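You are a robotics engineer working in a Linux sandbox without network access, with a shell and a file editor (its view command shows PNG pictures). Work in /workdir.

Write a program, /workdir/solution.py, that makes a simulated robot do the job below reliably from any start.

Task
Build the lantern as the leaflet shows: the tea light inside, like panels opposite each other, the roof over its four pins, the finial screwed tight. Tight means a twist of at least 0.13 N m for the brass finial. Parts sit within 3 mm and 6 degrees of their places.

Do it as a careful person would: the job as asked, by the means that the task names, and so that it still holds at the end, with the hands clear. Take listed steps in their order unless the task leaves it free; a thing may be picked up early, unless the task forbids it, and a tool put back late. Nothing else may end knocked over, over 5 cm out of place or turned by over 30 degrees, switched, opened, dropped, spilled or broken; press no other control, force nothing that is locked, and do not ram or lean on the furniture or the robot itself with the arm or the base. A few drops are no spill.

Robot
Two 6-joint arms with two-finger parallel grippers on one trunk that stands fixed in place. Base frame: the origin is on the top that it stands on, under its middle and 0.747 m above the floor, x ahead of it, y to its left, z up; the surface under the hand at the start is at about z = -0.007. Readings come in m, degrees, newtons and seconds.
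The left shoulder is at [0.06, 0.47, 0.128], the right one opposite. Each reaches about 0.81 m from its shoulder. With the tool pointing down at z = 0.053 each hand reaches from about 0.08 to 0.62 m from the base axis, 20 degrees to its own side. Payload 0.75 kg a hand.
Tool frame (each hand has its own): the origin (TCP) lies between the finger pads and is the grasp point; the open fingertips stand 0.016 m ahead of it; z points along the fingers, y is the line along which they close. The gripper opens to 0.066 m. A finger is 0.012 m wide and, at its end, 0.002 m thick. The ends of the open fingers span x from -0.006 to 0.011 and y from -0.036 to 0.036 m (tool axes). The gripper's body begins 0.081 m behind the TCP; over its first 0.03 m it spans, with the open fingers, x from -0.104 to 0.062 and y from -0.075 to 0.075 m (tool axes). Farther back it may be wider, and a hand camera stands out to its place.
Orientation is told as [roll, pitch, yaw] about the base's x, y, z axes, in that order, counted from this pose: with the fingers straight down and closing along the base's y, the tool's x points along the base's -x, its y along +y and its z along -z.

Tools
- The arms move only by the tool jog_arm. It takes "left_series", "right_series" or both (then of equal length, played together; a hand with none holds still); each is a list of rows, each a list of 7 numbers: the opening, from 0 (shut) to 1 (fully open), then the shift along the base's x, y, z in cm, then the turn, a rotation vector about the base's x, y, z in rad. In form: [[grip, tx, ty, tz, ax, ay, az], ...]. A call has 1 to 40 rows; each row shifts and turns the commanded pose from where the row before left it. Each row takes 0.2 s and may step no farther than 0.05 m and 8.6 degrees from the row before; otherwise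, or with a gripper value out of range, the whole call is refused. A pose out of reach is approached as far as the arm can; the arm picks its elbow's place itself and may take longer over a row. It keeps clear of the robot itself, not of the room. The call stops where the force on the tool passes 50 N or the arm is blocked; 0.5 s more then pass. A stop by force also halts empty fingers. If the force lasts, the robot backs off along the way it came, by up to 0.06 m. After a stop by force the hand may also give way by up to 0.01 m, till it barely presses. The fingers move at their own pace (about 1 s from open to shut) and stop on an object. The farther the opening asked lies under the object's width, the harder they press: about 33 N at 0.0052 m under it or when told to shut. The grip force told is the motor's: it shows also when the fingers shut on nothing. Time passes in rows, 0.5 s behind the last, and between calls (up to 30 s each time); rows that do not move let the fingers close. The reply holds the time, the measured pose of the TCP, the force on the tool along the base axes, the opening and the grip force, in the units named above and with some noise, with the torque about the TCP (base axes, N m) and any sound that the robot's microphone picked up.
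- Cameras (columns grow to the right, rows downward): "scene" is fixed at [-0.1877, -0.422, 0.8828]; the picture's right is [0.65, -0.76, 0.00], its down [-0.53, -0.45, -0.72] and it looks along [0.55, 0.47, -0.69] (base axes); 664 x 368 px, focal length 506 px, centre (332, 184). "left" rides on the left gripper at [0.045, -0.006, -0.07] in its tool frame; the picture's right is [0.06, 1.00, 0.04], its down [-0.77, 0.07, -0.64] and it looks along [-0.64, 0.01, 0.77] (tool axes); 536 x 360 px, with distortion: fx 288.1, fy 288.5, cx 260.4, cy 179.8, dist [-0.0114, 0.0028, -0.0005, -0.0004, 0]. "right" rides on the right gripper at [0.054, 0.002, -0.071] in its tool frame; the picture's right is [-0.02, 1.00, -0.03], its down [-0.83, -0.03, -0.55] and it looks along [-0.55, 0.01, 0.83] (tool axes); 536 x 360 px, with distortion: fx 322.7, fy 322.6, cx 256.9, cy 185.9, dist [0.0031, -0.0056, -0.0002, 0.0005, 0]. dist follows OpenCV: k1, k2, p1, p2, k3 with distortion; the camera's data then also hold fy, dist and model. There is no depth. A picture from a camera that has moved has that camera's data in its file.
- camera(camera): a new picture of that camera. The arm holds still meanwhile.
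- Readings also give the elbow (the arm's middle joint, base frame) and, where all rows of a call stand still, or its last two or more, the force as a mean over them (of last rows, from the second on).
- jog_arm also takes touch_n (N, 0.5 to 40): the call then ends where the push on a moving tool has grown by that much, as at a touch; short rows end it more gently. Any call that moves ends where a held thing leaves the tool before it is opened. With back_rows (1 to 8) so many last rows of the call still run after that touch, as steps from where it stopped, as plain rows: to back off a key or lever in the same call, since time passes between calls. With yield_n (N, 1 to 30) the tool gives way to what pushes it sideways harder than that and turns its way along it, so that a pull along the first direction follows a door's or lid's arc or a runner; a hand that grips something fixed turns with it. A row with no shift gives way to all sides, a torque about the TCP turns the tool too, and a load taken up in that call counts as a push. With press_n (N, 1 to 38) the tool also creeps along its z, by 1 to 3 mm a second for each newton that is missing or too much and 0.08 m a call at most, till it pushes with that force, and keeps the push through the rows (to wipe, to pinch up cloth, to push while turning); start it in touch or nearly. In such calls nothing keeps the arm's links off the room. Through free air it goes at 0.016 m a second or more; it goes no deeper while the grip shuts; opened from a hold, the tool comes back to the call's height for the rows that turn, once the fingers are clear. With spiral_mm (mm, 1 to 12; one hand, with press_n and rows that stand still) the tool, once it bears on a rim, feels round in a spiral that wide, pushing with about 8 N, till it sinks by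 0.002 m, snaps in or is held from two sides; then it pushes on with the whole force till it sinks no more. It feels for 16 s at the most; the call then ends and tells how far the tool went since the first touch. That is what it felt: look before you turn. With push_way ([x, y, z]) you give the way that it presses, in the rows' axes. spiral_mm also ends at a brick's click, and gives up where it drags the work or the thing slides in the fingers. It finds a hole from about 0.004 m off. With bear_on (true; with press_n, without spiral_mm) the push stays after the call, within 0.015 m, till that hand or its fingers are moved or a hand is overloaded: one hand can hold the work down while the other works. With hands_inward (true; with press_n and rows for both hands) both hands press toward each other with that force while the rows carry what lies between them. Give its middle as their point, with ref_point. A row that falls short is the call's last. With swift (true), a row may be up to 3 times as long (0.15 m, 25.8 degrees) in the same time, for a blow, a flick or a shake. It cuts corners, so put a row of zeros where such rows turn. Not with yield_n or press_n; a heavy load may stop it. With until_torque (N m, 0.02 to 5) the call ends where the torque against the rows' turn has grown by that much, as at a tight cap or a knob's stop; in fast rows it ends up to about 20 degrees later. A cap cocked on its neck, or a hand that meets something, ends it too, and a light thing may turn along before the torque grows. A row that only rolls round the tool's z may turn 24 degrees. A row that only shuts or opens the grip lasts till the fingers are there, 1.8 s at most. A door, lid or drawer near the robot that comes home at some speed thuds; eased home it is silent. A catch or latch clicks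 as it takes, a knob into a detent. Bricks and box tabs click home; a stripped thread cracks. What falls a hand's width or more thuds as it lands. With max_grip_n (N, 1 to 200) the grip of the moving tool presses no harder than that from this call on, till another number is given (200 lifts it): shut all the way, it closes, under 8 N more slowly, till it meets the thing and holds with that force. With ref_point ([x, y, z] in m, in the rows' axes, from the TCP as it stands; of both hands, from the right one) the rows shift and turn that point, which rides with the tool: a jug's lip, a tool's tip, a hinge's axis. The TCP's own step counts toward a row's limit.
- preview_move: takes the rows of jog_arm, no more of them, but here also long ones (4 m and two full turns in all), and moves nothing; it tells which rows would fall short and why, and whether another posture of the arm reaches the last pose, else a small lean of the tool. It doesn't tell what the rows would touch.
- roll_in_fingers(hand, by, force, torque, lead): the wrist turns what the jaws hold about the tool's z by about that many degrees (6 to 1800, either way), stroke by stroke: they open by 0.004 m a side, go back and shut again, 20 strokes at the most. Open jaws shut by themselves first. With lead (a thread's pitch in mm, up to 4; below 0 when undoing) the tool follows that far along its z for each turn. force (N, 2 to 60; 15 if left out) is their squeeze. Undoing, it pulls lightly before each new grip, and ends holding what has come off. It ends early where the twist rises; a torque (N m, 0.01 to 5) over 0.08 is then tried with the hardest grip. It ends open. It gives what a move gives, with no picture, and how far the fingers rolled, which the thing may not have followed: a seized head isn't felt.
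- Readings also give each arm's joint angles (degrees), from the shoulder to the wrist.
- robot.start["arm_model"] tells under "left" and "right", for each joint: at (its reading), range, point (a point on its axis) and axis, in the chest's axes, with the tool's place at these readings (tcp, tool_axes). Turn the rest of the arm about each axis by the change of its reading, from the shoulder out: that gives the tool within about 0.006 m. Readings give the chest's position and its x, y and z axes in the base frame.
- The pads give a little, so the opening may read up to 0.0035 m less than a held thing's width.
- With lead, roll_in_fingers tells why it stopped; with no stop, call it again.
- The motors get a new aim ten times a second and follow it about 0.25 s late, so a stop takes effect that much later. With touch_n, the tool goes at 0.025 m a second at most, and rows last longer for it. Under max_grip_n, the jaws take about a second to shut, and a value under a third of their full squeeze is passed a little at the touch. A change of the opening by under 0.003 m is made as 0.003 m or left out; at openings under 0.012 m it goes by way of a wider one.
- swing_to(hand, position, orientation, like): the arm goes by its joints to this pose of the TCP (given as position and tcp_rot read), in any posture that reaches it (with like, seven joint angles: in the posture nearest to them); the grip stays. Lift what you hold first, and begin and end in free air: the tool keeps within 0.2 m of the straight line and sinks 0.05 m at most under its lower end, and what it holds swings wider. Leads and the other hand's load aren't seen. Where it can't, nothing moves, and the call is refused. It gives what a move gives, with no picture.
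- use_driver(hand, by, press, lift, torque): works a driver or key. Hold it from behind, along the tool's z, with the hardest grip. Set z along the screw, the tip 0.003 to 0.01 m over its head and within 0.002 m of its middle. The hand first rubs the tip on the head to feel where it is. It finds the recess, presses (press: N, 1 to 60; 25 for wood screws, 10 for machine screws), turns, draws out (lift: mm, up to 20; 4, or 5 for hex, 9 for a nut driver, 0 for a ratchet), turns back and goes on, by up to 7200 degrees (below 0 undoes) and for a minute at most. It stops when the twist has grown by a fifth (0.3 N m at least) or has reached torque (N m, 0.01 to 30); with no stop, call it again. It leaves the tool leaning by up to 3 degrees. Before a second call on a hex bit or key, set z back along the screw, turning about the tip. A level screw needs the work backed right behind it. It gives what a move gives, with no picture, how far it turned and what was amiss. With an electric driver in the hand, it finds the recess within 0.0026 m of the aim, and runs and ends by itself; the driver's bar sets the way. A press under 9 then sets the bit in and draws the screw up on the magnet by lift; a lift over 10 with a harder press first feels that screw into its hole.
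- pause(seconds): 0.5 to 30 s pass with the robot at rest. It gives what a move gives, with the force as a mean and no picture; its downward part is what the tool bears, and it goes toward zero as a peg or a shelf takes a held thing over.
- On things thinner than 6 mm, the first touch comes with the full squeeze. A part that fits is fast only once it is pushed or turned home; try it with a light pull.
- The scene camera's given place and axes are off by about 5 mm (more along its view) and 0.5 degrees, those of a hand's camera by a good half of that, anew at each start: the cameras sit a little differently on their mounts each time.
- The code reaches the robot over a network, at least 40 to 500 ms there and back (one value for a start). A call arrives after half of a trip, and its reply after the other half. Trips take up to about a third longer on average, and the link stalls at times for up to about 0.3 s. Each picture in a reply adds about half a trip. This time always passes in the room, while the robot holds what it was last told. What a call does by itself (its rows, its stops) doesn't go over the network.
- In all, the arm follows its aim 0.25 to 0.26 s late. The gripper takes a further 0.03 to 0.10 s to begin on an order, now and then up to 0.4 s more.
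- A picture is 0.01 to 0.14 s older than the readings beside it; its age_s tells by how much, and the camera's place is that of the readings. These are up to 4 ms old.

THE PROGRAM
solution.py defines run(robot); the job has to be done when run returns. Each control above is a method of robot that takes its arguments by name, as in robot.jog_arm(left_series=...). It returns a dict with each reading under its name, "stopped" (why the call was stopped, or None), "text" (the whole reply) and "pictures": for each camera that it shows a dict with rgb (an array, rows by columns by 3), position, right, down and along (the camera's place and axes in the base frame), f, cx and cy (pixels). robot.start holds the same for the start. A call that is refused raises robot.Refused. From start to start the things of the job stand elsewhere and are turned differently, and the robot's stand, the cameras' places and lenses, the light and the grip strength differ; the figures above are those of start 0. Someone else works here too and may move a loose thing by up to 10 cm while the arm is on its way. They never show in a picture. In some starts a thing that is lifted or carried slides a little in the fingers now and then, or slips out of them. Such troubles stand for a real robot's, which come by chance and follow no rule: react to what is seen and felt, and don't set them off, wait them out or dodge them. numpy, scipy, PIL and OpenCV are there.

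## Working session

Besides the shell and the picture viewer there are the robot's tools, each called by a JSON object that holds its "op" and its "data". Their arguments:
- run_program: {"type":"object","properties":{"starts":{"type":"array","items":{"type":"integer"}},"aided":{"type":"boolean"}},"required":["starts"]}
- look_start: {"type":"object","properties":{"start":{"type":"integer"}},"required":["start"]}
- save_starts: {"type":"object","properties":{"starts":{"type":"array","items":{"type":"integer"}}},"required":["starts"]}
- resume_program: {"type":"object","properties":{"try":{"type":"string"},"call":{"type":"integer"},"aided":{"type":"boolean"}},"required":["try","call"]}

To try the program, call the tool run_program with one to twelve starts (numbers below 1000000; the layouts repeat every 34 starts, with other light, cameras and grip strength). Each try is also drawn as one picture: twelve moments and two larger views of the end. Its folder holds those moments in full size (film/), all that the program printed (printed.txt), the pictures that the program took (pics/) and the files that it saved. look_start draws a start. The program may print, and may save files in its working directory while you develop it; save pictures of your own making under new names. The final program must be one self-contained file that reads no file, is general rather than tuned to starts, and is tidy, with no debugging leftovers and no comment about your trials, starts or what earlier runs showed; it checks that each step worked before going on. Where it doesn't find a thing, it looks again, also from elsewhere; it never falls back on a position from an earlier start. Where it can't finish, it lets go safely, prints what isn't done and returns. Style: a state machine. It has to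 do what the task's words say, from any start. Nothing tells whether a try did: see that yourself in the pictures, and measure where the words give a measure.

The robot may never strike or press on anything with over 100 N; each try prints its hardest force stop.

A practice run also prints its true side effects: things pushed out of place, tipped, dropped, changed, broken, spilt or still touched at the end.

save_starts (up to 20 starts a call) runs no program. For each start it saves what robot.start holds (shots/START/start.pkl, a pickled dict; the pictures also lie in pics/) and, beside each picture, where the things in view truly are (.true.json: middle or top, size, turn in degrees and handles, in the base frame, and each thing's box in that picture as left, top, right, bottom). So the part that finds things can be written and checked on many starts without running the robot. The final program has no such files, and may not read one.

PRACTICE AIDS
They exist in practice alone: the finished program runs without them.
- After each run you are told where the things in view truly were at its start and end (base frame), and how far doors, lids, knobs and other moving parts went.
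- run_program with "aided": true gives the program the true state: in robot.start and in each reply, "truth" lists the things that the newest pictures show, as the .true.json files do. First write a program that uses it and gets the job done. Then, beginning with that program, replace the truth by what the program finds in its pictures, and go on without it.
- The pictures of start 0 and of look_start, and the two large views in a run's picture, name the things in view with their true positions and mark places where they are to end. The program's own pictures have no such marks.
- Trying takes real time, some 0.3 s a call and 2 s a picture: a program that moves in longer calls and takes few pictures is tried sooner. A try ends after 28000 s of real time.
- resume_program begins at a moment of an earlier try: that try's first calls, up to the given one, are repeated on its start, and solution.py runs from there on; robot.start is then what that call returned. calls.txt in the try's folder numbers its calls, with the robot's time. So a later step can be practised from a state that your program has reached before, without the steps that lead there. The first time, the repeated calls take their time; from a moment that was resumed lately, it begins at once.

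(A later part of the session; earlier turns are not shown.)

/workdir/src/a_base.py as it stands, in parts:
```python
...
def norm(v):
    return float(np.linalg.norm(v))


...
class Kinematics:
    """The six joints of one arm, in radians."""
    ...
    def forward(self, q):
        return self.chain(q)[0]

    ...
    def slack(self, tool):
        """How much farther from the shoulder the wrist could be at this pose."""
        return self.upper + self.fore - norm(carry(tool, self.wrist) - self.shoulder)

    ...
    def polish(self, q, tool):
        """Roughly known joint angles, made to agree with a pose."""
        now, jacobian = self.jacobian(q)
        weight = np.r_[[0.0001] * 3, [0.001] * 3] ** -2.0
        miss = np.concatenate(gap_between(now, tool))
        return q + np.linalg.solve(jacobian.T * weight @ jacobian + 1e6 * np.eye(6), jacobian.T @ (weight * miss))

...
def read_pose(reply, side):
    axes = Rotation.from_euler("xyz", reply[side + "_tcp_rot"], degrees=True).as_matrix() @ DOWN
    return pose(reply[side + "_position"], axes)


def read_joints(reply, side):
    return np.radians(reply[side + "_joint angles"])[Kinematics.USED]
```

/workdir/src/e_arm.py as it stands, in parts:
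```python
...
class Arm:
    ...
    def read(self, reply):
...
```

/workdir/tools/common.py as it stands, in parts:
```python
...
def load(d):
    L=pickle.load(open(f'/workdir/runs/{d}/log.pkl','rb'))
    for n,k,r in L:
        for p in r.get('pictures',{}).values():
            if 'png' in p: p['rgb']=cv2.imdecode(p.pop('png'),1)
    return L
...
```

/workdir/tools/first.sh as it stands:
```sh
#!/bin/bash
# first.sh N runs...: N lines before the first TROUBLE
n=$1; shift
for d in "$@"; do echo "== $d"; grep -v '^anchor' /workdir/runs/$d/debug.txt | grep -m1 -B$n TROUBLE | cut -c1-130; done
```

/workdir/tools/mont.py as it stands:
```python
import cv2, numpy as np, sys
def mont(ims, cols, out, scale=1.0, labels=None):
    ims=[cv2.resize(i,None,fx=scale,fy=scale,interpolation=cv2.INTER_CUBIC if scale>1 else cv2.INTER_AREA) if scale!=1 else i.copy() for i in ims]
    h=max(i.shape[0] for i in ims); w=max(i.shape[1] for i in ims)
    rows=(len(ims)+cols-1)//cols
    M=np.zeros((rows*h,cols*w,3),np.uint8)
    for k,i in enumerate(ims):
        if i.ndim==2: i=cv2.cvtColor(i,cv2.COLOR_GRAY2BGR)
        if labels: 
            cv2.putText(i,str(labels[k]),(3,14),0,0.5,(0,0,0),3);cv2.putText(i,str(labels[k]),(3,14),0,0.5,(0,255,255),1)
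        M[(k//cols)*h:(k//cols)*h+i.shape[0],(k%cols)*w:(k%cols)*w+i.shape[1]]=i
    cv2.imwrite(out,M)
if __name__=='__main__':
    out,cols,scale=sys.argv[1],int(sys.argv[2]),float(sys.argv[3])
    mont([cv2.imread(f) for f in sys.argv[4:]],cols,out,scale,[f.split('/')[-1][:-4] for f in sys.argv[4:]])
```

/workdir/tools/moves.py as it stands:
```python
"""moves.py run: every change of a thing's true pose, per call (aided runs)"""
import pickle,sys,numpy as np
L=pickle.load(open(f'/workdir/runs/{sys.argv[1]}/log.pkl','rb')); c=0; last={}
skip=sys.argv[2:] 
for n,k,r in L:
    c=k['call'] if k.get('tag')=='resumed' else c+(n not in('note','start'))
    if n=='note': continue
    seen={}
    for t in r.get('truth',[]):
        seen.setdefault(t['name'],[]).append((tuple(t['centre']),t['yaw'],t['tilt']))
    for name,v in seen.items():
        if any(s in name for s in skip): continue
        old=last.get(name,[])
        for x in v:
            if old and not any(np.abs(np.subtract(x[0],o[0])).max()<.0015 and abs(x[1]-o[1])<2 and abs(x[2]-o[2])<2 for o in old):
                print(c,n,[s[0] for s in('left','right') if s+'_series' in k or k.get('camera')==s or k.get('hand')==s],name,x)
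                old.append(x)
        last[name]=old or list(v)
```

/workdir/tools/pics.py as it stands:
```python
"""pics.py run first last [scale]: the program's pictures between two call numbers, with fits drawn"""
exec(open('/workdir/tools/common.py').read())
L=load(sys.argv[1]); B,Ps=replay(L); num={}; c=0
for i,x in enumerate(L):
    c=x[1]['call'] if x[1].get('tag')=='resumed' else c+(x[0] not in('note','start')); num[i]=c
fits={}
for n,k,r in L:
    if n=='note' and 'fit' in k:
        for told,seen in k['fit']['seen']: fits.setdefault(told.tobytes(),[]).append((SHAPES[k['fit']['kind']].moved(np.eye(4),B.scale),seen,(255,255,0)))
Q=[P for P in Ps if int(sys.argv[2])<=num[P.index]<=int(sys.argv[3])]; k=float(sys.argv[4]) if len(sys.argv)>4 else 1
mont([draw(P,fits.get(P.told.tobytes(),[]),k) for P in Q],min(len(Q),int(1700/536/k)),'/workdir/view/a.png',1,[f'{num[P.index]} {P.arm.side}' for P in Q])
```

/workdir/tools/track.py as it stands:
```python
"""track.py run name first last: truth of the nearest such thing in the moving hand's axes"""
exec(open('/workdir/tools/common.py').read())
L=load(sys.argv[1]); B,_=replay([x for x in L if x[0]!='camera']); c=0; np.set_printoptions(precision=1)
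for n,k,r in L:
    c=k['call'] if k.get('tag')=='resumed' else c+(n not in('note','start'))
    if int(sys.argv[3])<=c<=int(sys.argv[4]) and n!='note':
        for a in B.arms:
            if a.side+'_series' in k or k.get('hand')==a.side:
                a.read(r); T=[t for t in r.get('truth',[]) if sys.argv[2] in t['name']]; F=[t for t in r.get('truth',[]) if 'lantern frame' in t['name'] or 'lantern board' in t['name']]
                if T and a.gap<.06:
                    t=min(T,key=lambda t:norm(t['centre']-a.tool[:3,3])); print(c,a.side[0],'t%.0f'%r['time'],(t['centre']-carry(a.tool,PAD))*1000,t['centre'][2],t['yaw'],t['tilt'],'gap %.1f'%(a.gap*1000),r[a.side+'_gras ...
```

```bash
cd /workdir && cat runs/031_start4/printed.txt | head -20; bash tools/first.sh 8 031_start4 | cut -c1-220; grep -n -A14 -m1 TROUBLE runs/031_start4/debug.txt | cut -c1-160; sed -n 90,140p tools/common.py
```

```text
pick: the right arm was stopped: stopped in row 6 (right hand): the held thing left the tool; the commanded pose is now the measured one
screw: the fingers missed the finial
check: the finial is not at its place
check: the finial is not at its place
check: the finial is not at its place
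check: the finial is not at its place
check: the finial is not at its place
check: the finial is not at its place
check: the finial is not at its place
check: the finial is not at its place
Not done: the finial is not in its place; the finial is not tight.
== 031_start4
check 0.91 359 [-0.2 0.3 0.0 -0.3 2.7 -0.8]
state choose star call 364 t 663
state inspect roof call 364 t 663
inspect 0.90 1498 [0.1 -1.2 0.9 1.5 1.5 -1.0]
state pick roof call 371 t 682
last look 0.84 257 [0.0 -0.1 -0.0 -1.4 -0.9 -0.7]
at grasp [-0.0 0.5 -0.5]
gripped 32.80 33.28 [-0.1 0.3 -0.5]
TROUBLE pick the right arm was stopped: stopped in row 6 (right hand): the held thing left the tool; the commanded pose is now the
269:TROUBLE pick the right arm was stopped: stopped in row 6 (right hand): the held thing left the tool; the commanded pose is now the measured one
270-state regroup roof call 380 t 699
271-state survey roof call 384 t 704
272-found roof 0.92 3493
273-found finial 0.90 654
274-state choose roof call 417 t 752
275-state inspect roof call 417 t 752
276-inspect 0.89 1447 [0.1 -0.7 0.4 -1.7 1.7 -0.8]
277-state pick roof call 424 t 764
278-last look 0.85 252 [-0.0 0.0 0.1 -0.9 -0.9 -0.5]
279-at grasp [-0.5 0.4 -0.0]
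280-gripped 32.80 33.28 [-0.6 -0.1 -1.0]
281-state carry roof call 432 t 777
282-state measure roof call 433 t 781
283-anchor 0.74 [509, 499, 463] [-0.0 0.2 -0.1 -0.5 -0.2 -0.0]
    u=P.project(carry(inverse(P.place),point)); return cv2.getRectSubPix(im,(int(2*r*k),int(2*r*k)),tuple(((u+.5)*k-.5).tolist()))

def recalibrate(B,Ps):
    C=Calibration(B.arms,B.board); C.values[4]=B.scale-1
    for a in B.arms: C.values[C.columns(a)]=a.errors
    for P in Ps:
        if P.index<B.calib_index:
            P.place,P.doubt=inverse(C.expected(P.arm,P.q)),spread_of(.015,4); f=Fit(FRAME,np.eye(4),FIXED,[P]).hug((5,3)).sharpen(); P.maps={}
            if f.support>.55 and f.count>300: C.add(f.views[0])
    r=C.solve(3); B.board,B.scale=C.frame(),1+C.values[4]
    for P in Ps: P.place,P.doubt=P.arm.camera_at(P.q),spread_of(.0005,.12)
    return r
def debug(*a,**k): pass
def opened(run):
    """log, Bench ready for use, pictures with .call numbers"""
    L=load(run); B,Ps=replay(L); num={}; c=0
    for i,x in enumerate(L):
        c=x[1]['call'] if x[1].get('tag')=='resumed' else c+(x[0] not in('note','start')); num[i]=c
    B.frame=Thing("frame",FRAME.moved(np.eye(4),B.scale),B.board); B.parts=[B.frame]
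    B.shapes={k:s.moved(np.eye(4),B.scale) for k,s in SHAPES.items()}
    for P in Ps:
        P.call=num[P.index]; o=B.other(P.arm); j=B.arms.index(o); o.gap=P.gaps[j]; P.hide(arm_balls(o,P.qs[j]))
    return L,B,Ps
def restore(run,call=10**9):
    """Job as it was at the last state that began at or before a call; arms read up to that call"""
    L,B,Ps=opened(run); c=0; J=Job.__new__(Job); J.bench=B; J.setbacks=Counter()
    for n,k,r in L:
        c=k['call'] if k.get('tag')=='resumed' else c+(n not in('note','start'))
        if c>call: break
        if 'snap' in k: S=k['snap']
        if 'left_position' in r: now=r
    B.furnish(); B.frame.place=S['parts'][0][1]
    for k,p,b in S['parts'][1:]:
        B.parts.append(Thing(k,B.shapes[k],p)); B.parts[-1].built=b
    B.fixtures=trunk()+furniture(B.board,B.scale)
    J.part=None if S['part'] is None else B.parts[S['part']]; J.seat=S['seat']
    J.plan=S['plan'] and Plan(*S['plan'])._replace(arm=getattr(B,S['plan'][1]))
    for a,d in zip(B.arms,S['arms']):
        a.__dict__.update(d); a.load=J.part if d['load'] else None; a.read(now)
    return J,B,Ps
```

```bash
cd /workdir && grep -v '^anchor' runs/031_start4/debug.txt | grep -B32 -A12 -m1 'TROUBLE screw' | cut -c1-150
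```

```text
state screw finial call 605 t 1090
grip [0.1 -0.4 -4.1] 23.90 0.00 [355.0 0.0 169.0] -113/0 [355.0 0.0 137.0] -2/0
turned 16 [1.0 -1.0 -3.9] 0.01 False [356.0 -1.0 169.0] 135/1 [355.0 -1.0 138.0] -1/0
state wind_back finial call 618 t 1109
finial 0.79 233 [-0.1 -0.1 3.9 1.6 -1.2 6.5]
state screw finial call 621 t 1113
grip [0.1 -0.4 2.6] 24.40 -0.03 [354.0 -1.0 169.0] 135/0 [354.0 -1.0 137.0] -1/0
turned 16 [-0.2 0.2 4.0] 0.05 False [354.0 0.0 171.0] 24/0 [354.0 0.0 139.0] -1/0
state wind_back finial call 634 t 1133
finial 0.79 224 [-0.1 -0.1 3.7 0.7 -2.0 0.9]
state screw finial call 637 t 1137
grip [0.1 1.0 -2.9] 24.60 0.03 [354.0 1.0 169.0] 24/0 [354.0 1.0 137.0] -1/0
turned 16 [0.0 -0.2 -2.8] 0.01 False [355.0 0.0 169.0] -88/0 [355.0 0.0 138.0] -2/0
state wind_back finial call 643 t 1149
finial 0.81 233 [-0.1 -0.1 3.4 2.7 -1.3 -8.8]
state screw finial call 646 t 1153
grip [-1.2 0.7 0.9] 24.60 -0.05 [354.0 1.0 168.0] -88/0 [354.0 1.0 137.0] -2/0
turned 14 [0.7 0.1 0.6] 0.04 False [355.0 -1.0 169.0] 160/0 [355.0 -1.0 138.0] -2/0
state wind_back finial call 659 t 1172
finial 0.82 230 [-0.1 -0.1 3.0 1.7 0.1 -1.1]
state screw finial call 662 t 1176
grip [0.1 -0.6 -2.8] 24.60 -0.01 [355.0 -1.0 168.0] 160/0 [355.0 -1.0 137.0] -2/0
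turned 14 [-0.2 -0.4 -3.4] 0.01 False [355.0 -1.0 168.0] 48/0 [355.0 -1.0 137.0] -2/0
state wind_back finial call 674 t 1192
finial 0.78 231 [-0.1 -0.1 2.8 2.7 -0.9 8.2]
state screw finial call 677 t 1196
grip [1.3 0.5 -4.0] 24.60 0.01 [355.0 -1.0 168.0] 49/0 [355.0 -1.0 137.0] -2/0
turned 14 [-0.3 -0.3 -4.3] 0.11 False [355.0 -1.0 168.0] -62/0 [355.0 -1.0 137.0] -3/0
state wind_back finial call 689 t 1213
finial 0.19 231 [0.1 -0.0 1.8 0.3 1.1 -0.1]
state screw finial call 692 t 1218
grip [-0.8 -0.4 -3.7] 17.90 -0.05 [368.0 -2.0 168.0] -68/0 [368.0 -2.0 138.0] -3/0
TROUBLE screw the fingers missed the finial
state regroup finial call 695 t 1223
state check finial call 699 t 1227
check 0.47 237 [2.1 6.0 5.8 33.8 19.0 14.7]
TROUBLE check the finial is not at its place
state regroup finial call 704 t 1239
state check finial call 708 t 1244
check 0.38 235 [5.5 5.3 8.1 63.6 -138.9 -10.2]
TROUBLE check the finial is not at its place
state regroup finial call 713 t 1253
state check finial call 717 t 1258
check 0.28 235 [4.7 0.8 6.5 -25.5 -48.7 22.2]
TROUBLE check the finial is not at its place
```

```bash
cd /workdir && cat tools/calls.py; grep strokes runs/031_start*/debug.txt; python3 tools/calls.py 031_start4 674 694 | cut -c1-200
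```

```text
"""calls.py run first last [rows]"""
exec(open('/workdir/tools/common.py').read())
L=pickle.load(open(f'/workdir/runs/{sys.argv[1]}/log.pkl','rb')); c=0; np.set_printoptions(precision=1)
for n,k,r in L:
    c=k['call'] if k.get('tag')=='resumed' else c+(n not in('note','start'))
    if int(sys.argv[2])<=c<=int(sys.argv[3]):
        if n=='note': print('  #',k.get('line','')); continue
        for s in('left','right'):
            if s+'_series' in k or k.get('hand')==s:
                R=np.array(k.get(s+'_series',[[0]*7]))
                print(c,s[0],len(R),'cmd',R[:,1:4].sum(0)*10,np.degrees(R[:,4:].sum(0)),'pos',np.array(r[s+'_position'])*1000,'F',r[s+'_wrist_force'],'T',r[s+'_wrist_torque'],'g %.1f'%(r[s+'_finger_gap']*1000),(r['stopped'] or '')[:60])
                if len(sys.argv)>4: print(np.c_[R[:,1:4]*10,np.degrees(R[:,4:])].round(1).tolist())
runs/031_start0/debug.txt:strokes left 0 128
runs/031_start10/debug.txt:strokes left 0 128
runs/031_start22/debug.txt:strokes right 0 128
runs/031_start22/debug.txt:strokes right 0 128
runs/031_start4/debug.txt:strokes left 8 56
runs/031_start7/debug.txt:strokes right 0 128
runs/031_start9/debug.txt:strokes right 0 128
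674 l 2 cmd [0. 0. 0.] [0. 0. 0.] pos [353.5   0.5 169.7] F [-10.2, 13.9, -5.2] T [-0.15, -0.06, 0.03] g 55.7 
  # state wind_back finial call 674 t 1192
676 l 17 cmd [-2.  -0.7  9.2] [  1.5   5.7 111.8] pos [353.1  -0.  178.3] F [-8.6, 15.6, -6.5] T [-0.23, -0.04, -0.03] g 55.7 
  # anchor 0.86 [240, 206] [-0.8 -0.6 -0.0 0.3 0.1 8.2]
  # finial 0.78 231 [-0.1 -0.1 2.8 2.7 -0.9 8.2]
  # state screw finial call 677 t 1196
678 l 2 cmd [ 2.   2.  -2.1] [0. 0. 0.] pos [353.4  -0.4 178.3] F [-0.5, -0.1, 1.9] T [0.17, 0.17, 0.02] g 55.7 
679 l 2 cmd [ 0.3  0.1 -1.3] [0. 0. 0.] pos [353.8  -0.4 175.6] F [3.1, -6.1, 4.8] T [0.2, 0.14, -0.01] g 55.7 
680 l 2 cmd [-0.1  0.  -0.7] [0. 0. 0.] pos [354.2  -0.5 175.1] F [3.2, -5.8, 4.2] T [0.18, 0.15, 0.01] g 55.7 
681 l 2 cmd [0. 0. 0.] [0. 0. 0.] pos [355.    0.  169.9] F [-0.4, -1.0, 6.3] T [-0.08, -0.05, 0.0] g 24.6 
  # grip [1.3 0.5 -4.0] 24.60 0.01 [355.0 -1.0 168.0] 49/0 [355.0 -1.0 137.0] -2/0
682 l 4 cmd [-1.4  0.9  6.7] [ -1.4  -1.7 -15.8] pos [354.7   0.2 170. ] F [8.8, -15.5, 7.9] T [0.25, 0.01, 0.1] g 24.6 
683 l 3 cmd [-0.  0.  0.] [ -0.1  -1.  -15.9] pos [354.5   0.1 170.2] F [8.2, -13.1, 6.6] T [0.34, 0.07, 0.09] g 24.6 
684 l 3 cmd [ 0.  -0.   0.1] [ -0.1  -1.  -15.9] pos [354.4   0.1 170.4] F [6.5, -12.4, 6.0] T [0.28, -0.03, 0.08] g 24.6 
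685 l 4 cmd [ 0.7 -1.   5.8] [ -0.6  -1.4 -16. ] pos [354.   -0.1 170.7] F [3.3, -5.0, -0.4] T [0.11, -0.03, 0.11] g 24.6 
686 l 5 cmd [  1.2  -1.8 -20. ] [  1.4   0.5 -16. ] pos [353.9  -0.2 170.8] F [-9.1, 13.6, 0.5] T [0.03, -0.2, 0.11] g 24.6 
687 l 3 cmd [0.1 0.  0.2] [ -0.3  -0.7 -16. ] pos [354.1  -0.4 170.9] F [-10.9, 14.7, -0.4] T [-0.06, -0.26, 0.1] g 24.5 
688 l 3 cmd [0.  0.1 0.2] [ -0.3  -0.7 -16. ] pos [354.3  -0.4 171. ] F [-12.0, 13.7, -0.2] T [0.12, -0.22, 0.13] g 24.5 
  # turned 14 [-0.3 -0.3 -4.3] 0.11 False [355.0 -1.0 168.0] -62/0 [355.0 -1.0 137.0] -3/0
689 l 2 cmd [0. 0. 0.] [0. 0. 0.] pos [354.7  -1.5 171.3] F [1.3, -1.7, 4.5] T [0.18, 0.15, -0.01] g 55.4 
  # state wind_back finial call 689 t 1213
691 l 17 cmd [-2.  -0.7 10.6] [  1.3   5.5 111.8] pos [354.2  -0.5 177.8] F [-5.8, 9.2, -2.9] T [-0.05, 0.01, -0.04] g 55.4 
  # anchor 0.17 [242, 190] [-3.0 0.3 0.0 0.1 0.2 4.6]
  # finial 0.19 231 [0.1 -0.0 1.8 0.3 1.1 -0.1]
  # state screw finial call 692 t 1218
693 l 2 cmd [-1.2  1.4  0.5] [0. 0. 0.] pos [353.5  -0.8 175.8] F [4.4, -7.1, 4.5] T [0.15, 0.18, -0.03] g 55.4 
694 l 2 cmd [ 2.1  1.7 -0.1] [0. 0. 0.] pos [353.9  -0.3 174.5] F [4.1, -8.4, 4.6] T [0.15, 0.16, 0.04] g 55.4 
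```

```bash
cd /workdir && for s in 0 4 7 9 10 22; do echo "== $s"; grep '^grip ' runs/031_start$s/debug.txt | awk '{printf "%s/%s ", $4, $5}' | tr -d ']'; echo; done; grep '^grip ' runs/030_start1/debug.txt | awk '{printf "%s/%s ", $4, $5}' | tr -d ']'; cat src/c_parts.py | sed -n 45,100p
```

```text
== 0
-0.6/26.00 1.3/26.00 0.4/25.60 -0.8/25.40 -0.0/25.20 -1.5/25.60 -1.7/25.80 -0.0/26.00 0.4/25.20 
== 4
2.0/24.10 0.3/24.50 0.3/24.60 -1.1/24.60 -2.1/24.60 -1.1/24.80 -2.2/24.40 -1.0/24.40 1.2/24.40 0.4/24.40 -4.1/23.90 2.6/24.40 -2.9/24.60 0.9/24.60 -2.8/24.60 -4.0/24.60 -3.7/17.90 
== 7
6.9/25.00 -1.6/25.30 1.2/25.30 -2.2/25.10 1.8/25.30 1.8/24.80 3.9/24.80 -1.1/24.50 -1.2/24.30 
== 9
-0.5/24.00 -0.9/24.30 -1.4/24.30 -1.7/23.80 -1.5/24.00 -0.1/24.00 -1.0/24.30 -1.1/24.30 -0.7/23.80 
== 10
1.4/24.40 -1.4/24.40 1.1/24.40 0.1/24.10 -1.1/23.80 -1.6/23.80 0.9/23.80 -2.7/24.10 -0.2/24.10 0.5/24.40 0.2/24.40 -0.9/23.80 
== 22
1.6/25.30 1.0/25.30 1.2/25.50 0.1/25.80 -0.1/26.00 0.3/26.00 0.4/26.00 0.9/26.00 -7.6/35.90 0.8/26.00 -0.7/25.10 
-0.9/25.20 -3.0/25.20 -3.9/24.80 -3.7/24.40 -2.7/24.40 -6.2/34.00 -3.7/25.20 -2.1/25.20 1.8/24.80 -3.7/24.40 -3.7/24.40 -0.1/24.80 0.5/24.80 -2.8/24.80 -0.7/24.40 -1.9/24.80 0.0/25.20 -0.7/25.20 0.6/25.20 -5.1/34.40 -1.5/25.20 1.5/24.40 0.1/25.50 -1.5/25.20 0.1/24.80 -1.7/24.80 def roof_shape():
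    shape = Shape("roof", 3.0, dark_rim=True)
    for half, low, high in ((ROOF_HALF, 0.5, 5.6), (38.2, 5.6, BLOCK_FOOT), (BLOCK_HALF, BLOCK_FOOT, BLOCK_TOP)):
        shape.prism(square(half), low, high)
        shape.solid(square(half), low, high)
    for centre in quarters((PIN, PIN)):
        shape.prism(circle(3.27, 12, centre)[::-1], 0.5, 5.6)
    shape.prism(circle(2.4, 12), BLOCK_TOP, STUD_TOP)
    shape.solid(circle(2.3), BLOCK_TOP, STUD_TOP)
    return shape


def light_shape():
    shape = Shape("light", 2.0)
    shape.prism(circle(LIGHT_RADIUS, 48), 0.5, LIGHT_TOP)
    shape.lathe([(3.0, 18.1), (4.2, 22.3), (2.6, 31.4), (0.4, 35.4)], sides=12)
    shape.solid(circle(LIGHT_RADIUS), 0, LIGHT_TOP)
    shape.solid(circle(2.6), LIGHT_TOP, 33)
    return shape


def finial_shape():
    shape = Shape("brass", 1.5)
    shape.lathe([(FINIAL_RADIUS, 0.3), (FINIAL_RADIUS, 12.9), (10.6, 17.1), (5.0, 20.1), (7.15, 25.0),
                 (5.4, 30.1), (0.3, 34.7)], creases=[0])
    shape.prism(circle(3, 12)[::-1], 0, 8)
    for radius, low, high in ((FINIAL_RADIUS, 0, 12.9), (10.6, 12.9, 17.1), (5.0, 17.1, 30.1), (6.2, 22.6, 27.5)):
        shape.solid(circle(radius), low, high)
    return shape


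FRAME = frame_shape()
SHAPES = {
    "tea light": light_shape(),
    "fir": panel_shape("fir", [(0, 83.5), (13.3, 61.2), (7.5, 61.2), (20.2, 44.3), (13, 44.3), (26.2, 26.7),
                               (3.8, 26.7), (3.8, 17.7)]),
    "star": panel_shape("star", [(0, 79.7), (7.5, 60.2), (27.3, 59.1), (12.2, 45.6), (17, 25.2), (0, 36.6)]),
    "roof": roof_shape(),
    "finial": finial_shape(),
}


def panel_stances(stuff):
    return [(np.eye(4), [(stuff, height) for height in (0.02, 0.07, 0.08, 0.087)], range(0, 180, 5))]


# The ways in which a part can rest: its pose on the ground, what shows at which height, the turns to try.
STANCES = {
    "roof": [(np.eye(4), [("roof", 0.004), ("star", 0.009)], range(0, 90, 5))],
    "star": panel_stances("star"),
    "fir": panel_stances("fir"),
    "finial": [(pose((-0.012, 0, 0.013), about(Y, 90)), [("brass", 0.013)], range(0, 360, 15)),
               (pose((-0.012, 0, 0.017), about(Y, 114)), [("brass", 0.011)], range(0, 360, 15)),
               (np.eye(4), [("brass", 0.008), ("brass", 0.024)], [0])],
    "tea light": [(np.eye(4), [("white", 0.014), ("wood", 0.024)], [0])],
}
```

```bash
cd /workdir && rm -f view/*; python3 tools/pics.py 031_start4 675 692 1.0
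```

```text
(no output)
```

View /workdir/view/a.png

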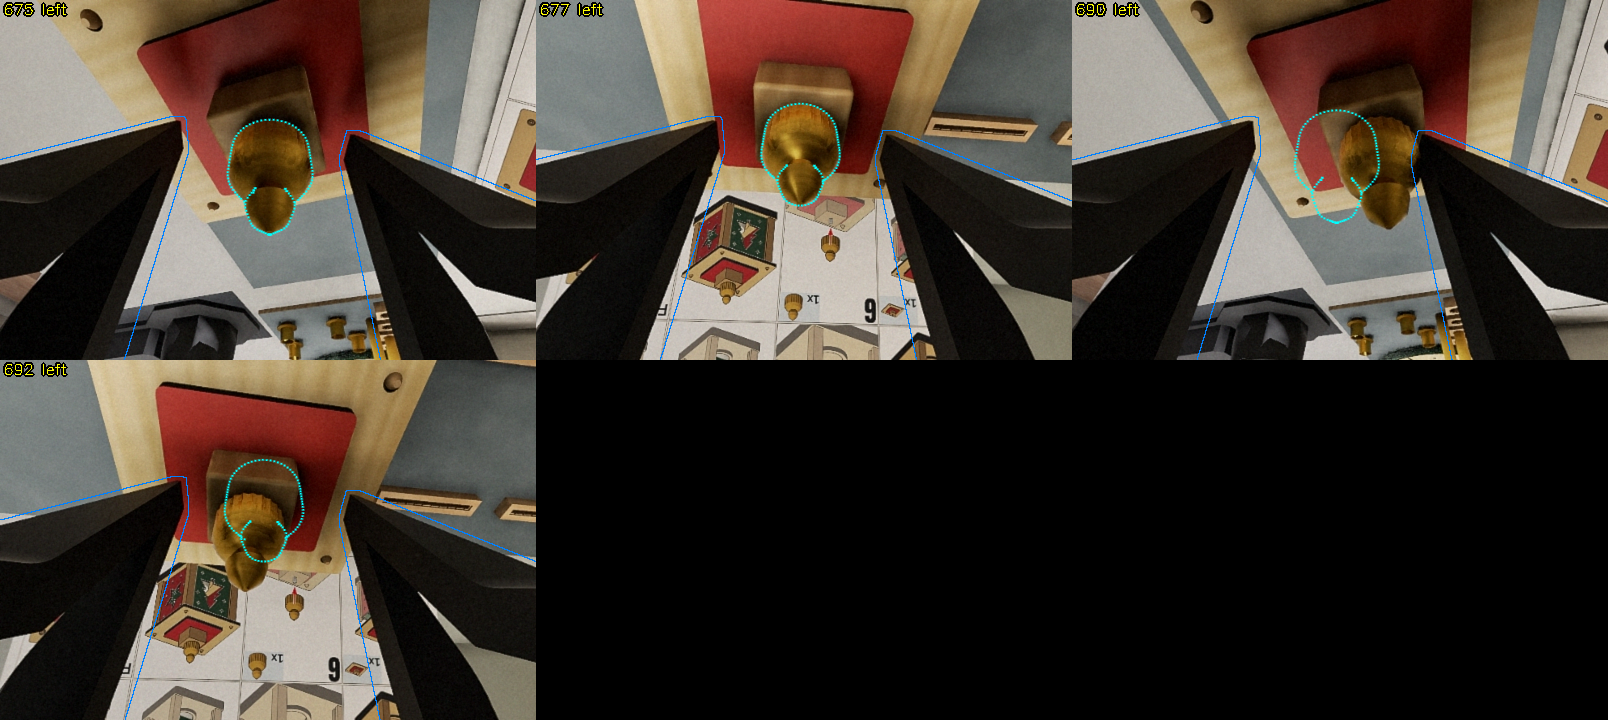

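```bash
cd /workdir && grep -n -B3 -A3 -- '-7.6\]' runs/031_start22/debug.txt | cut -c1-120; python3 tools/track.py 031_start4 'lantern roof' 686 694
```

```text
343-state tighten finial call 583 t 1089
344-anchor 0.86 [297, 267] [-0.8 0.2 0.0 -0.0 0.2 -12.5]
345-finial 0.65 230 [0.1 -0.0 1.2 3.2 -4.4 -12.6]
346:grip [-0.1 -1.0 -7.6] 35.90 0.20 [356.0 -33.0 169.0] -91/0 [356.0 -33.0 139.0] 86/0
347-TROUBLE tighten the fingers missed the finial
348-state regroup finial call 589 t 1095
349-state check finial call 593 t 1100
686 l t1209 [ -2.   -5.4 -17.2] 0.137 -3.0 0 gap 24.6 12.9 [([0.355, -0.001, 0.067], 0)]
687 l t1211 [ -2.6  -5.2 -17. ] 0.137 -3.0 0 gap 24.5 16.2 [([0.355, -0.001, 0.067], 0)]
688 l t1212 [ -3.2  -5.1 -17. ] 0.137 -3.0 0 gap 24.5 16.7 [([0.355, -0.001, 0.067], 0)]
689 l t1213 [  9.4  -9.9 -17.3] 0.137 -4.0 0 gap 55.4 0.0 [([0.367, -0.007, 0.068], 0)]
691 l t1218 [ 11.9  -9.3 -25.2] 0.137 -4.0 0 gap 55.4 0.0 [([0.367, -0.007, 0.068], 0)]
693 l t1219 [ 12.6  -9.1 -23.2] 0.137 -4.0 0 gap 55.4 0.1 [([0.367, -0.007, 0.068], 0)]
694 l t1220 [ 12.2  -9.6 -22. ] 0.137 -4.0 0 gap 55.4 0.1 [([0.367, -0.007, 0.068], 0)]
```

```bash
cd /workdir && cat > tools/creep.py <<'EOF'
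exec(open('/workdir/tools/common.py').read())
np.set_printoptions(precision=2)
for run in sys.argv[2:]:
    L=pickle.load(open(f'/workdir/runs/{run}/log.pkl','rb')); c=0; S=L[0][2]; K={s:Kinematics(S,s) for s in('left','right')}
    last={s:(read_joints(S,s),S) for s in K}; prev={s:np.zeros(6) for s in K}; st=''
    for n,k,r in L:
        c+=n not in('note','start')
        if 'snap' in k: st=k['snap']['state']
        for s in K:
            if s+'_series' in k:
                R=np.array(k[s+'_series']); q=K[s].polish(read_joints(r,s),read_pose(r,s)); dq=np.degrees(q-last[s][0]); dp=(np.array(r[s+'_position'])-last[s][1][s+'_position'])*1000
                if not R[:,1:].any():
                    if norm(dp)>float(sys.argv[1]): print(run[4:],c,st,'gap %.0f>%.0f'%(last[s][1][s+'_finger_gap']*1000,r[s+'_finger_gap']*1000),'dp',dp.round(1),'dq',dq[:5],'prev',prev[s][1:3],'slack %.0f'%(1000*K[s].slack(K[s].forward(q))))
                else: prev[s]=dq
                last[s]=(q,r)
EOF
python3 tools/creep.py 2.0 031_start4 031_start7 031_start22 031_start0 031_start10
```

```text
start4 307 sink gap 3>24 dp [ 0.2  1.2 -3.6] dq [-0.01  0.02  0.68 -0.3  -0.41] prev [0.02 2.39] slack 54
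start4 513 screw gap 56>24 dp [0.4 1.2 2.1] dq [-0.08 -0.08 -0.26 -0.04  0.35] prev [0.04 0.69] slack 14
start4 615 screw gap 56>24 dp [-0.1  0.3 -7.3] dq [ 0.03  0.04  1.33 -0.07 -0.85] prev [0.03 0.49] slack 16
start4 631 screw gap 56>24 dp [ 0.3  0.  -2.4] dq [-0.01 -0.24  0.92 -0.04 -0.75] prev [-0.02  0.4 ] slack 17
start4 640 screw gap 56>25 dp [ 0.1  1.  -3.2] dq [-0.11 -0.    0.6   0.15 -0.2 ] prev [0.01 0.48] slack 17
start4 666 screw gap 56>25 dp [-0.4 -0.5 -2.5] dq [ 0.06  0.    0.48  0.01 -0.39] prev [0.01 0.51] slack 16
start4 674 screw gap 25>56 dp [-0.3  0.2 -2.5] dq [-0.    0.42 -0.3   0.06  0.41] prev [ 2.45 -4.36] slack 17
start4 681 screw gap 56>25 dp [ 0.8  0.5 -5.2] dq [-0.03 -0.02  1.06 -0.19 -0.73] prev [0.01 0.08] slack 15
start4 695 screw gap 55>18 dp [-1.  -0.6 -4.3] dq [ 0.08 -0.03  0.88  0.12 -0.62] prev [0.02 0.22] slack 15
start7 127 sink gap 34>49 dp [ 4.5 -1.2 -0.5] dq [-0.35 -0.04  0.19 -0.34 -0.65] prev [-0.12  0.22] slack 72
start7 183 sink gap 3>24 dp [ 0.3  0.4 -2.9] dq [-0.05  0.22  0.14  0.06 -0.17] prev [0.44 0.78] slack 63
start7 246 inspect gap 24>66 dp [-1.6  1.6 -0.3] dq [ 0.06 -0.4   0.31 -0.38  0.05] prev [-62.18  42.08] slack 221
start7 387 sink gap 33>52 dp [-0.1 -0.4 -2.4] dq [-0.01  0.    0.45  0.01 -0.33] prev [-0.01  0.82] slack 53
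start7 408 pick gap 40>25 dp [ 2.   0.4 -0.2] dq [-0.16 -0.   -0.03 -0.24 -0.24] prev [0.83 0.05] slack 138
start7 445 pull gap 25>40 dp [-2.4  0.1 -2.6] dq [ 0.19 -0.01  0.62  0.51 -0.2 ] prev [-0.01  1.42] slack 168
start7 460 screw gap 56>25 dp [-0.9  0.6  6.6] dq [ 0.22 -0.2  -0.91 -0.28  0.61] prev [-0.01  0.  ] slack 18
start7 512 screw gap 56>25 dp [-0.6  0.2  2.2] dq [ 0.01 -0.25  0.02  0.16 -0.03] prev [-0.3   0.96] slack 21
start7 546 screw gap 56>25 dp [-1.6 -0.1  4.2] dq [ 0.14 -0.23 -0.4  -0.    0.51] prev [-0.09  0.82] slack 21
start7 563 screw gap 25>56 dp [0.  0.4 4.1] dq [ 0.03 -0.02 -0.76 -0.02  0.44] prev [-0.01 -0.57] slack 18
start22 134 sink gap 35>50 dp [ 2.  -0.6 -0.3] dq [-0.17 -0.04  0.14 -0.11 -0.39] prev [0.02 0.25] slack 89
start22 242 sink gap 3>24 dp [-2.3  0.  -2.8] dq [ 0.09  0.09  0.4   0.47 -0.21] prev [0.29 0.41] slack 95
start22 264 pick gap 24>3 dp [-0.5 -0.1 -2.7] dq [ 0.13  0.    0.46 -0.23 -0.52] prev [0.01 0.6 ] slack 43
start22 347 sink gap 3>24 dp [-1.9 -1.7 -1.4] dq [ 0.26  0.18 -0.04 -0.03 -0.03] prev [0.79 1.35] slack 79
start22 361 pick gap 65>52 dp [-0.3 -0.6 -2. ] dq [-0.08  0.28  0.02  0.08  0.12] prev [ 22.42 -53.35] slack 82
start22 371 measure gap 24>66 dp [-2.   0.2 -0.4] dq [-0.06 -0.25  0.21  0.13  0.24] prev [-65.67  46.46] slack 223
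start22 478 screw gap 56>26 dp [-1.7  0.4  1. ] dq [ 0.21 -0.6   0.87 -0.07 -0.61] prev [-0.19  0.99] slack 24
start22 589 tighten gap 56>36 dp [ 0.2 -0.2 -6.4] dq [-0.03 -0.02  1.3   0.   -0.96] prev [-0.06  1.13] slack 20
start22 629 tighten gap 25>56 dp [-1.9 -0.8  0. ] dq [ 0.01 -0.    0.01  0.29  0.48] prev [-0.11  0.2 ] slack 22
start0 59 calibrate gap 66>66 dp [-0.1  0.   2. ] dq [ 0.01 -0.01 -0.34 -0.01  0.26] prev [  0.15 -11.5 ] slack 33
start0 452 screw gap 56>26 dp [-1.5  0.2 -1.7] dq [ 0.1  -0.37  0.96  0.04 -0.59] prev [0.   0.12] slack 33
start0 524 screw gap 56>26 dp [ 0.   0.3 -2.3] dq [-0.02 -0.26  0.89  0.01 -0.75] prev [-0.02  0.39] slack 37
start0 547 screw gap 56>26 dp [ 0.6  1.7 -1.3] dq [-0.16 -0.15  0.5  -0.02 -0.19] prev [0.04 0.54] slack 37
start0 578 screw gap 26>56 dp [ 0.3 -0.5  2.3] dq [ 0.03  0.04 -0.49 -0.05  0.27] prev [0.01 0.  ] slack 34
start10 546 screw gap 56>24 dp [ 1.7  1.5 -0.2] dq [-0.34  0.01  0.02  0.12 -0.  ] prev [-0.01  0.33] slack 90
start10 559 screw gap 56>24 dp [ 0.9  1.2 -2.6] dq [-0.18  0.02  0.47 -0.02 -0.43] prev [0.   0.35] slack 94
```

```bash
cd /workdir && cat > tools/creep2.py <<'EOF'
exec(open('/workdir/tools/common.py').read())
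from collections import defaultdict
D=defaultdict(list)
for run in sys.argv[1:]:
    L=pickle.load(open(f'/workdir/runs/{run}/log.pkl','rb')); c=0; S=L[0][2]; K={s:Kinematics(S,s) for s in('left','right')}
    last={s:(read_joints(S,s),S,1.0) for s in K}; st=''
    for n,k,r in L:
        if 'snap' in k: st=k['snap']['state']
        for s in K:
            if s+'_series' in k:
                R=np.array(k[s+'_series']); q=K[s].polish(read_joints(r,s),read_pose(r,s)); dq=np.degrees(q-last[s][0]); dp=(np.array(r[s+'_position'])-last[s][1][s+'_position'])*1000
                if not R[:,1:].any():
                    g=R[0,0]-last[s][2]
                    D[st,'same' if abs(g)<.01 else 'open' if g>0 else 'shut','force' if 'max_grip_n' in k else ''].append(np.r_[dp,dq])
                last[s]=(q,r,R[-1,0])
for k,v in sorted(D.items()):
    v=np.array(v)
    if len(v)>5: print(k,len(v),'mean',v.mean(0)[:3],'sd',v.std(0))
EOF
python3 tools/creep2.py 031_start4 031_start7 031_start22 031_start0 031_start10 031_start9
```

```text
('inspect', 'open', 'force') 22 mean [-0.31  0.34 -0.04] sd [0.43 0.55 0.31 0.15 0.11 0.08 0.18 0.1  0.2 ]
('inspect', 'same', 'force') 23 mean [ 0.   -0.11  0.05] sd [0.17 0.26 0.14 0.08 0.05 0.08 0.04 0.08 0.05]
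('measure', 'open', 'force') 13 mean [-0.48 -0.02 -0.17] sd [0.67 0.47 0.19 0.12 0.08 0.06 0.1  0.13 0.22]
('measure', 'same', 'force') 31 mean [-0.15 -0.   -0.08] sd [0.16 0.27 0.11 0.06 0.04 0.03 0.04 0.04 0.07]
('pick', 'shut', 'force') 89 mean [-0.04 -0.06 -0.3 ] sd [0.43 0.35 0.58 0.09 0.09 0.1  0.15 0.16 0.25]
('pull', 'open', 'force') 6 mean [-0.37 -0.05 -0.68] sd [0.96 0.33 1.   0.09 0.01 0.24 0.22 0.15 0.13]
('regroup', 'same', '') 22 mean [-0.09  0.03 -0.14] sd [0.21 0.11 0.23 0.02 0.04 0.05 0.01 0.05 0.01]
('regroup', 'same', 'force') 8 mean [0. 0. 0.] sd [0. 0. 0. 0. 0. 0. 0. 0. 0.]
('screw', 'open', 'force') 60 mean [ 0.07 -0.11  0.14] sd [0.5  0.45 0.84 0.05 0.12 0.29 0.12 0.24 0.23]
('screw', 'same', '') 18 mean [ 0.    0.   -0.01] sd [0.03 0.   0.03 0.   0.   0.   0.01 0.01 0.03]
('screw', 'shut', 'force') 61 mean [-0.21  0.15 -0.5 ] sd [0.7  0.63 1.93 0.1  0.16 0.39 0.08 0.33 0.13]
('sink', 'open', 'force') 36 mean [ 0.13 -0.01 -0.59] sd [0.99 0.53 0.94 0.09 0.07 0.16 0.14 0.19 0.15]
('straddle', 'open', 'force') 6 mean [-0.38 -0.3  -0.07] sd [0.38 0.6  0.16 0.19 0.06 0.04 0.1  0.11 0.17]
('straddle', 'shut', 'force') 7 mean [ 0.1   0.47 -1.23] sd [0.43 0.74 1.79 0.03 0.23 0.25 0.04 0.23 0.11]
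('survey', 'same', 'force') 13 mean [-0.17  0.08 -0.02] sd [0.2  0.17 0.2  0.03 0.04 0.04 0.03 0.03 0.08]
('tighten', 'same', '') 15 mean [0.01 0.   0.  ] sd [0.02 0.   0.   0.   0.   0.01 0.   0.   0.04]
('tighten', 'shut', 'force') 6 mean [-0.02 -0.12 -1.4 ] sd [0.12 0.18 2.28 0.04 0.06 0.47 0.06 0.36 0.25]
```

```bash
cd /workdir && grep -v '^anchor' runs/031_start12/debug.txt | grep -B24 -A6 -m1 'TROUBLE check' | cut -c1-150; bash tools/first.sh 7 031_start12 031_start9; grep -n -A42 '^class Fit' src/b_vision.py | head -5; sed -n '/^class Fit/,$p' src/b_vision.py
```

```text
hold 0.93 188 [-0.7 -0.0 0.6 -0.3 27.0 0.4]
state sink fir call 290 t 564
sunk True 81.15 [-0.4 -0.0 80.5 -2.9 5.8 -4.0] [6.6 -11.2 3.9]
hold 0.88 172 [-0.3 -0.1 0.2 -0.1 -5.1 0.2]
state sink fir call 292 t 565
sunk True 64.98 [-0.4 -0.1 65.1 -1.4 3.1 -0.8] [7.4 -9.0 2.1]
hold 0.90 134 [-0.2 0.0 0.2 0.3 12.0 0.0]
state sink fir call 294 t 567
sunk True 49.08 [0.2 0.1 48.5 3.4 -4.2 -0.0] [5.1 -7.0 3.2]
hold 0.82 95 [-3.3 0.0 0.5 0.0 55.5 0.3]
state sink fir call 296 t 569
sunk True 32.49 [1.6 1.2 32.5 12.1 -19.7 3.5] [3.2 -2.3 3.6]
hold 0.79 28 [0.7 -0.5 -22.0 -0.6 29.1 0.4]
state sink fir call 298 t 571
sunk True 16.52 [0.5 0.5 17.8 4.6 -4.7 -4.2] [1.2 -0.5 4.7]
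hold 0.81 26 [-3.1 -0.2 -0.2 -0.3 45.6 0.2]
state sink fir call 300 t 573
sunk True 1.83 [0.4 0.6 2.5 6.3 -7.2 -3.3] [2.3 -2.2 4.1]
hold 0.79 19 [29.5 -0.4 -13.9 -0.7 -320.3 0.5]
moved 41.77 0.35
state sink fir call 302 t 574
sunk True 0.00 [-0.5 0.1 0.8 -1.7 10.5 -3.5] [4.5 -9.3 1.8]
state check fir call 308 t 583
check 0.50 419 [-0.6 -0.4 2.5 1.8 88.3 10.2]
TROUBLE check the fir is not at its place
state regroup fir call 313 t 596
state survey fir call 317 t 601
found roof 0.94 2996
found star 0.85 1508
found star 0.83 1403
found finial 0.73 948
== 031_start12
found finial 0.93 527
found tea light 0.94 579
state choose  call 94 t 150
state inspect tea light call 94 t 150
inspect 0.61 327 [0.3 -0.5 -0.1 -3.9 -8.6 -1.4]
state pick tea light call 101 t 174
last look 0.00 97 [-0.0 -0.0 -0.0 0.0 -0.0 0.0]
TROUBLE pick the tea light is not where it was
== 031_start9
found finial 0.60 263
found tea light 0.93 861
state choose  call 94 t 150
state inspect tea light call 94 t 150
inspect 0.93 335 [-0.3 0.4 -0.0 -5.1 18.1 6.6]
state pick tea light call 101 t 180
last look 0.02 108 [-0.1 0.0 0.0 0.1 -0.3 -0.0]
TROUBLE pick the tea light is not where it was
362:class Fit:
363-    """A shape's place, drawn onto its edges in several pictures whose own places are a little in doubt."""
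364-
365-    def __init__(self, shape, guess, spread, pictures, others=()):
366-        self.guess = self.place = guess
class Fit:
    """A shape's place, drawn onto its edges in several pictures whose own places are a little in doubt."""

    def __init__(self, shape, guess, spread, pictures, others=()):
        self.guess = self.place = guess
        self.spread, self.prior = spread, np.linalg.inv(spread)
        self.views = [View(picture, shape, guess, others) for picture in pictures]

    @property
    def count(self):
        return sum(view.count for view in self.views)

    @property
    def support(self):
        return sum(view.hits for view in self.views) / max(1, self.count)

    def slide(self, reach, spins=(0,)):
        for view in self.views:
            view.slide(reach, spins)
        return self

    def hug(self, reaches=(10, 7, 5, 3)):
        for reach in reaches:
            self.draw_on([reach], True)
        return self

    def sharpen(self, reaches=(3, 2, 1.5)):
        self.draw_on(reaches, False)
        return self

    def draw_on(self, reaches, by_colour):
        for view in self.views:
            view.choose()
        views = [view for view in self.views if view.count]
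        for reach in reaches:
            for view in views:
                view.match(reach, by_colour)
            for _ in range(4):
                self.adjust(views, 0.32 * reach)

    def adjust(self, views, tolerance):
        matrix, pull, slips = self.prior, self.prior @ twist_of(inverse(self.place) @ self.guess), {}
        for view in views:
            information, drag = view.weigh(tolerance)
            drag = drag + information @ twist_of(inverse(self.place) @ view.picture.place @ view.seen)
            doubt = spread_in(view.seen, view.picture.doubt)
            gain = np.linalg.inv(np.eye(6) + information @ doubt)
            matrix, pull = matrix + gain @ information, pull + gain @ drag
            slips[view] = doubt @ gain, information, drag
        self.spread = np.linalg.inv(matrix)
        step = self.spread @ pull
        self.place = self.place @ twist(step)
        for view in self.views:
            view.seen = inverse(view.picture.place) @ self.place
            if view in slips:
                give, information, drag = slips[view]
                view.seen = view.seen @ twist(give @ (drag - information @ step))


def best_fit(shape, guess, spread, pictures, others):
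    """The better of a fit to the nearest edges and one that first seeks the border of the shape's stuff."""
    near, wide = (Fit(shape, guess, spread, pictures, others) for _ in range(2))
    return max(near.sharpen((4, 3, 2, 1.5)), wide.hug().sharpen(), key=lambda fit: fit.support)


FIXED = spread_of(1e-5, 0.001)
```

```bash
cd /workdir && rm -f view/*; python3 tools/pics.py 031_start12 294 313 0.75; sed -n '/^class View/,/^class Fit/p' src/b_vision.py; python3 tools/moves.py 031_start12 | head -20;  python3 tools/moves.py 031_start9 | head -5
```

```text
class View:
    """A shape in one picture: its pose in the camera's axes and the edges matched there."""

    def __init__(self, picture, shape, place, others):
        self.picture, self.shape = picture, shape
        self.seen = inverse(picture.place) @ place
        self.others = [(thing.shape, inverse(picture.place) @ thing.place) for thing in others]
        self.information = np.zeros((6, 6))
        self.count, self.hits = 0, 0

    def slide(self, reach, spins=(0,)):
        """Shift the outline in the picture to where it covers the most of its stuff."""
        picture = self.picture
        stuff = (picture.likeness(self.shape.stuff) - 0.5) * picture.free.astype(np.float32)
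        stuff = cv2.resize(stuff, None, fx=0.5, fy=0.5, interpolation=cv2.INTER_AREA)
        pad = int(reach / 2) + 1
        stuff = cv2.copyMakeBorder(stuff, pad, pad, pad, pad, cv2.BORDER_CONSTANT, value=0)
        best, start = -np.inf, self.seen
        for spin in spins:
            seen = start @ pose(axes=about(Z, spin))
            mask = cv2.resize(self.shape.mask(picture, seen), None, fx=0.5, fy=0.5, interpolation=cv2.INTER_AREA)
            if mask.sum() < 4:
                continue
            scores = cv2.matchTemplate(stuff, mask - 0.85 * cv2.GaussianBlur(mask, (0, 0), 3.5), cv2.TM_CCORR)
            _, score, _, spot = cv2.minMaxLoc(scores)
            if score > best:
                middle = 2 * np.argwhere(mask > 0).mean(0)[::-1]
                old, new = picture.rays([middle, middle + 2 * (np.array(spot) - pad)])
                best, self.seen = score, pose(axes=turn(np.cross(old, new))) @ seen

    def choose(self):
        self.points, self.ways = self.shape.visible(self.picture, self.seen, self.others)
        self.count, self.hits = len(self.points), 0

    def match(self, reach, by_colour):
        """Find each edge point's partner: the border of the shape's stuff, or else any edge."""
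        picture = self.picture
        uv, self.normals = across(picture, carry(self.seen, self.points), self.ways @ self.seen[:3, :3].T)
        if by_colour:
            sides = uv + self.normals * np.array([-2.0, 2.0])[:, None, None]
            behind, ahead = lookup(self.shape.mask(picture, self.seen), sides)
            self.normals[behind < ahead] *= -1
            offset, strength = find_edges(picture.likeness(self.shape.stuff), uv, self.normals, reach, True)
            self.trust = ramp(strength, 0.08, 0.3) * (np.abs(behind - ahead) > 0.8)
        else:
            offset, strength = find_edges(picture.rgb, uv, self.normals, reach)
            self.trust = ramp(strength, 3.0, 14.0)
        self.target = (uv * self.normals).sum(1) + offset

    def weigh(self, tolerance):
        """How well the matches fix the pose, and which way they pull it."""
        self.miss = self.target - (self.picture.project(carry(self.seen, self.points)) * self.normals).sum(1)
        noise = 1.5 * tolerance * max(1.0, self.count / 150) ** 0.5
        weight = self.trust / (1 + (self.miss / tolerance) ** 2) / noise ** 2
        jacobian = edge_jacobian(self.picture, self.seen, self.points, self.normals)
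        self.information = jacobian.T @ (jacobian * weight[:, None])
        self.hits = int(np.sum((np.abs(self.miss) < 0.8) & (self.trust > 0.2)))
        return self.information, jacobian.T @ (weight * self.miss)


class Fit:
1 jog_arm ['r'] brass candle cup ((0.316, -0.545, 0.017), -55.0, 0)
1 jog_arm ['r'] brass candle cup ((0.441, -0.548, 0.017), -78.0, 0)
2 jog_arm ['l'] beeswax candle ((0.52, -0.533, 0.045), -80.0, 0)
32 jog_arm ['l'] beeswax candle ((0.547, -0.536, 0.045), -135.0, 0)
100 jog_arm ['r'] battery tea light ((0.359, -0.171, 0.019), -171.0, 0)
101 camera ['r'] battery tea light ((0.36, -0.167, 0.019), -171.0, 0)
102 jog_arm ['r'] battery tea light ((0.363, -0.155, 0.019), -171.0, 0)
157 jog_arm ['r'] battery tea light ((0.364, -0.154, 0.052), -171.0, 0)
158 jog_arm ['r'] battery tea light ((0.273, 0.036, 0.062), -29.0, 1)
159 jog_arm ['r'] battery tea light ((0.273, 0.037, 0.029), -29.0, 0)
160 jog_arm ['r'] battery tea light ((0.274, 0.036, 0.02), -29.0, 0)
178 jog_arm ['l'] battery tea light ((0.273, 0.037, 0.053), -28.0, 0)
179 jog_arm ['l'] battery tea light ((0.372, 0.074, 0.063), 48.0, 1)
187 jog_arm ['l'] battery tea light ((0.37, 0.075, 0.046), 47.0, 1)
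189 jog_arm ['l'] battery tea light ((0.37, 0.075, 0.043), 47.0, 1)
191 jog_arm ['l'] battery tea light ((0.371, 0.077, 0.036), 47.0, 1)
194 jog_arm ['l'] battery tea light ((0.369, 0.077, 0.034), 48.0, 0)
194 jog_arm ['l'] fir panel ((0.391, 0.363, 0.049), 87.0, 0)
194 jog_arm ['l'] fir panel ((0.424, 0.249, 0.049), 95.0, 0)
194 jog_arm ['l'] star panel ((0.289, 0.366, 0.049), 95.0, 0)
1 jog_arm ['r'] beeswax candle ((0.402, -0.6, 0.049), -59.0, 0)
1 jog_arm ['r'] brass candle cup ((0.282, -0.627, 0.02), -65.0, 0)
2 jog_arm ['l'] beeswax candle ((0.393, -0.653, 0.049), -71.0, 0)
33 jog_arm ['l'] brass candle cup ((0.248, -0.691, 0.02), -119.0, 0)
103 jog_arm ['r'] battery tea light ((0.292, -0.214, 0.02), -92.0, 0)Exception ignored on flushing sys.stdout:
BrokenPipeError: [Errno 32] Broken pipe
Exception ignored on flushing sys.stdout:
BrokenPipeError: [Errno 32] Broken pipe
```

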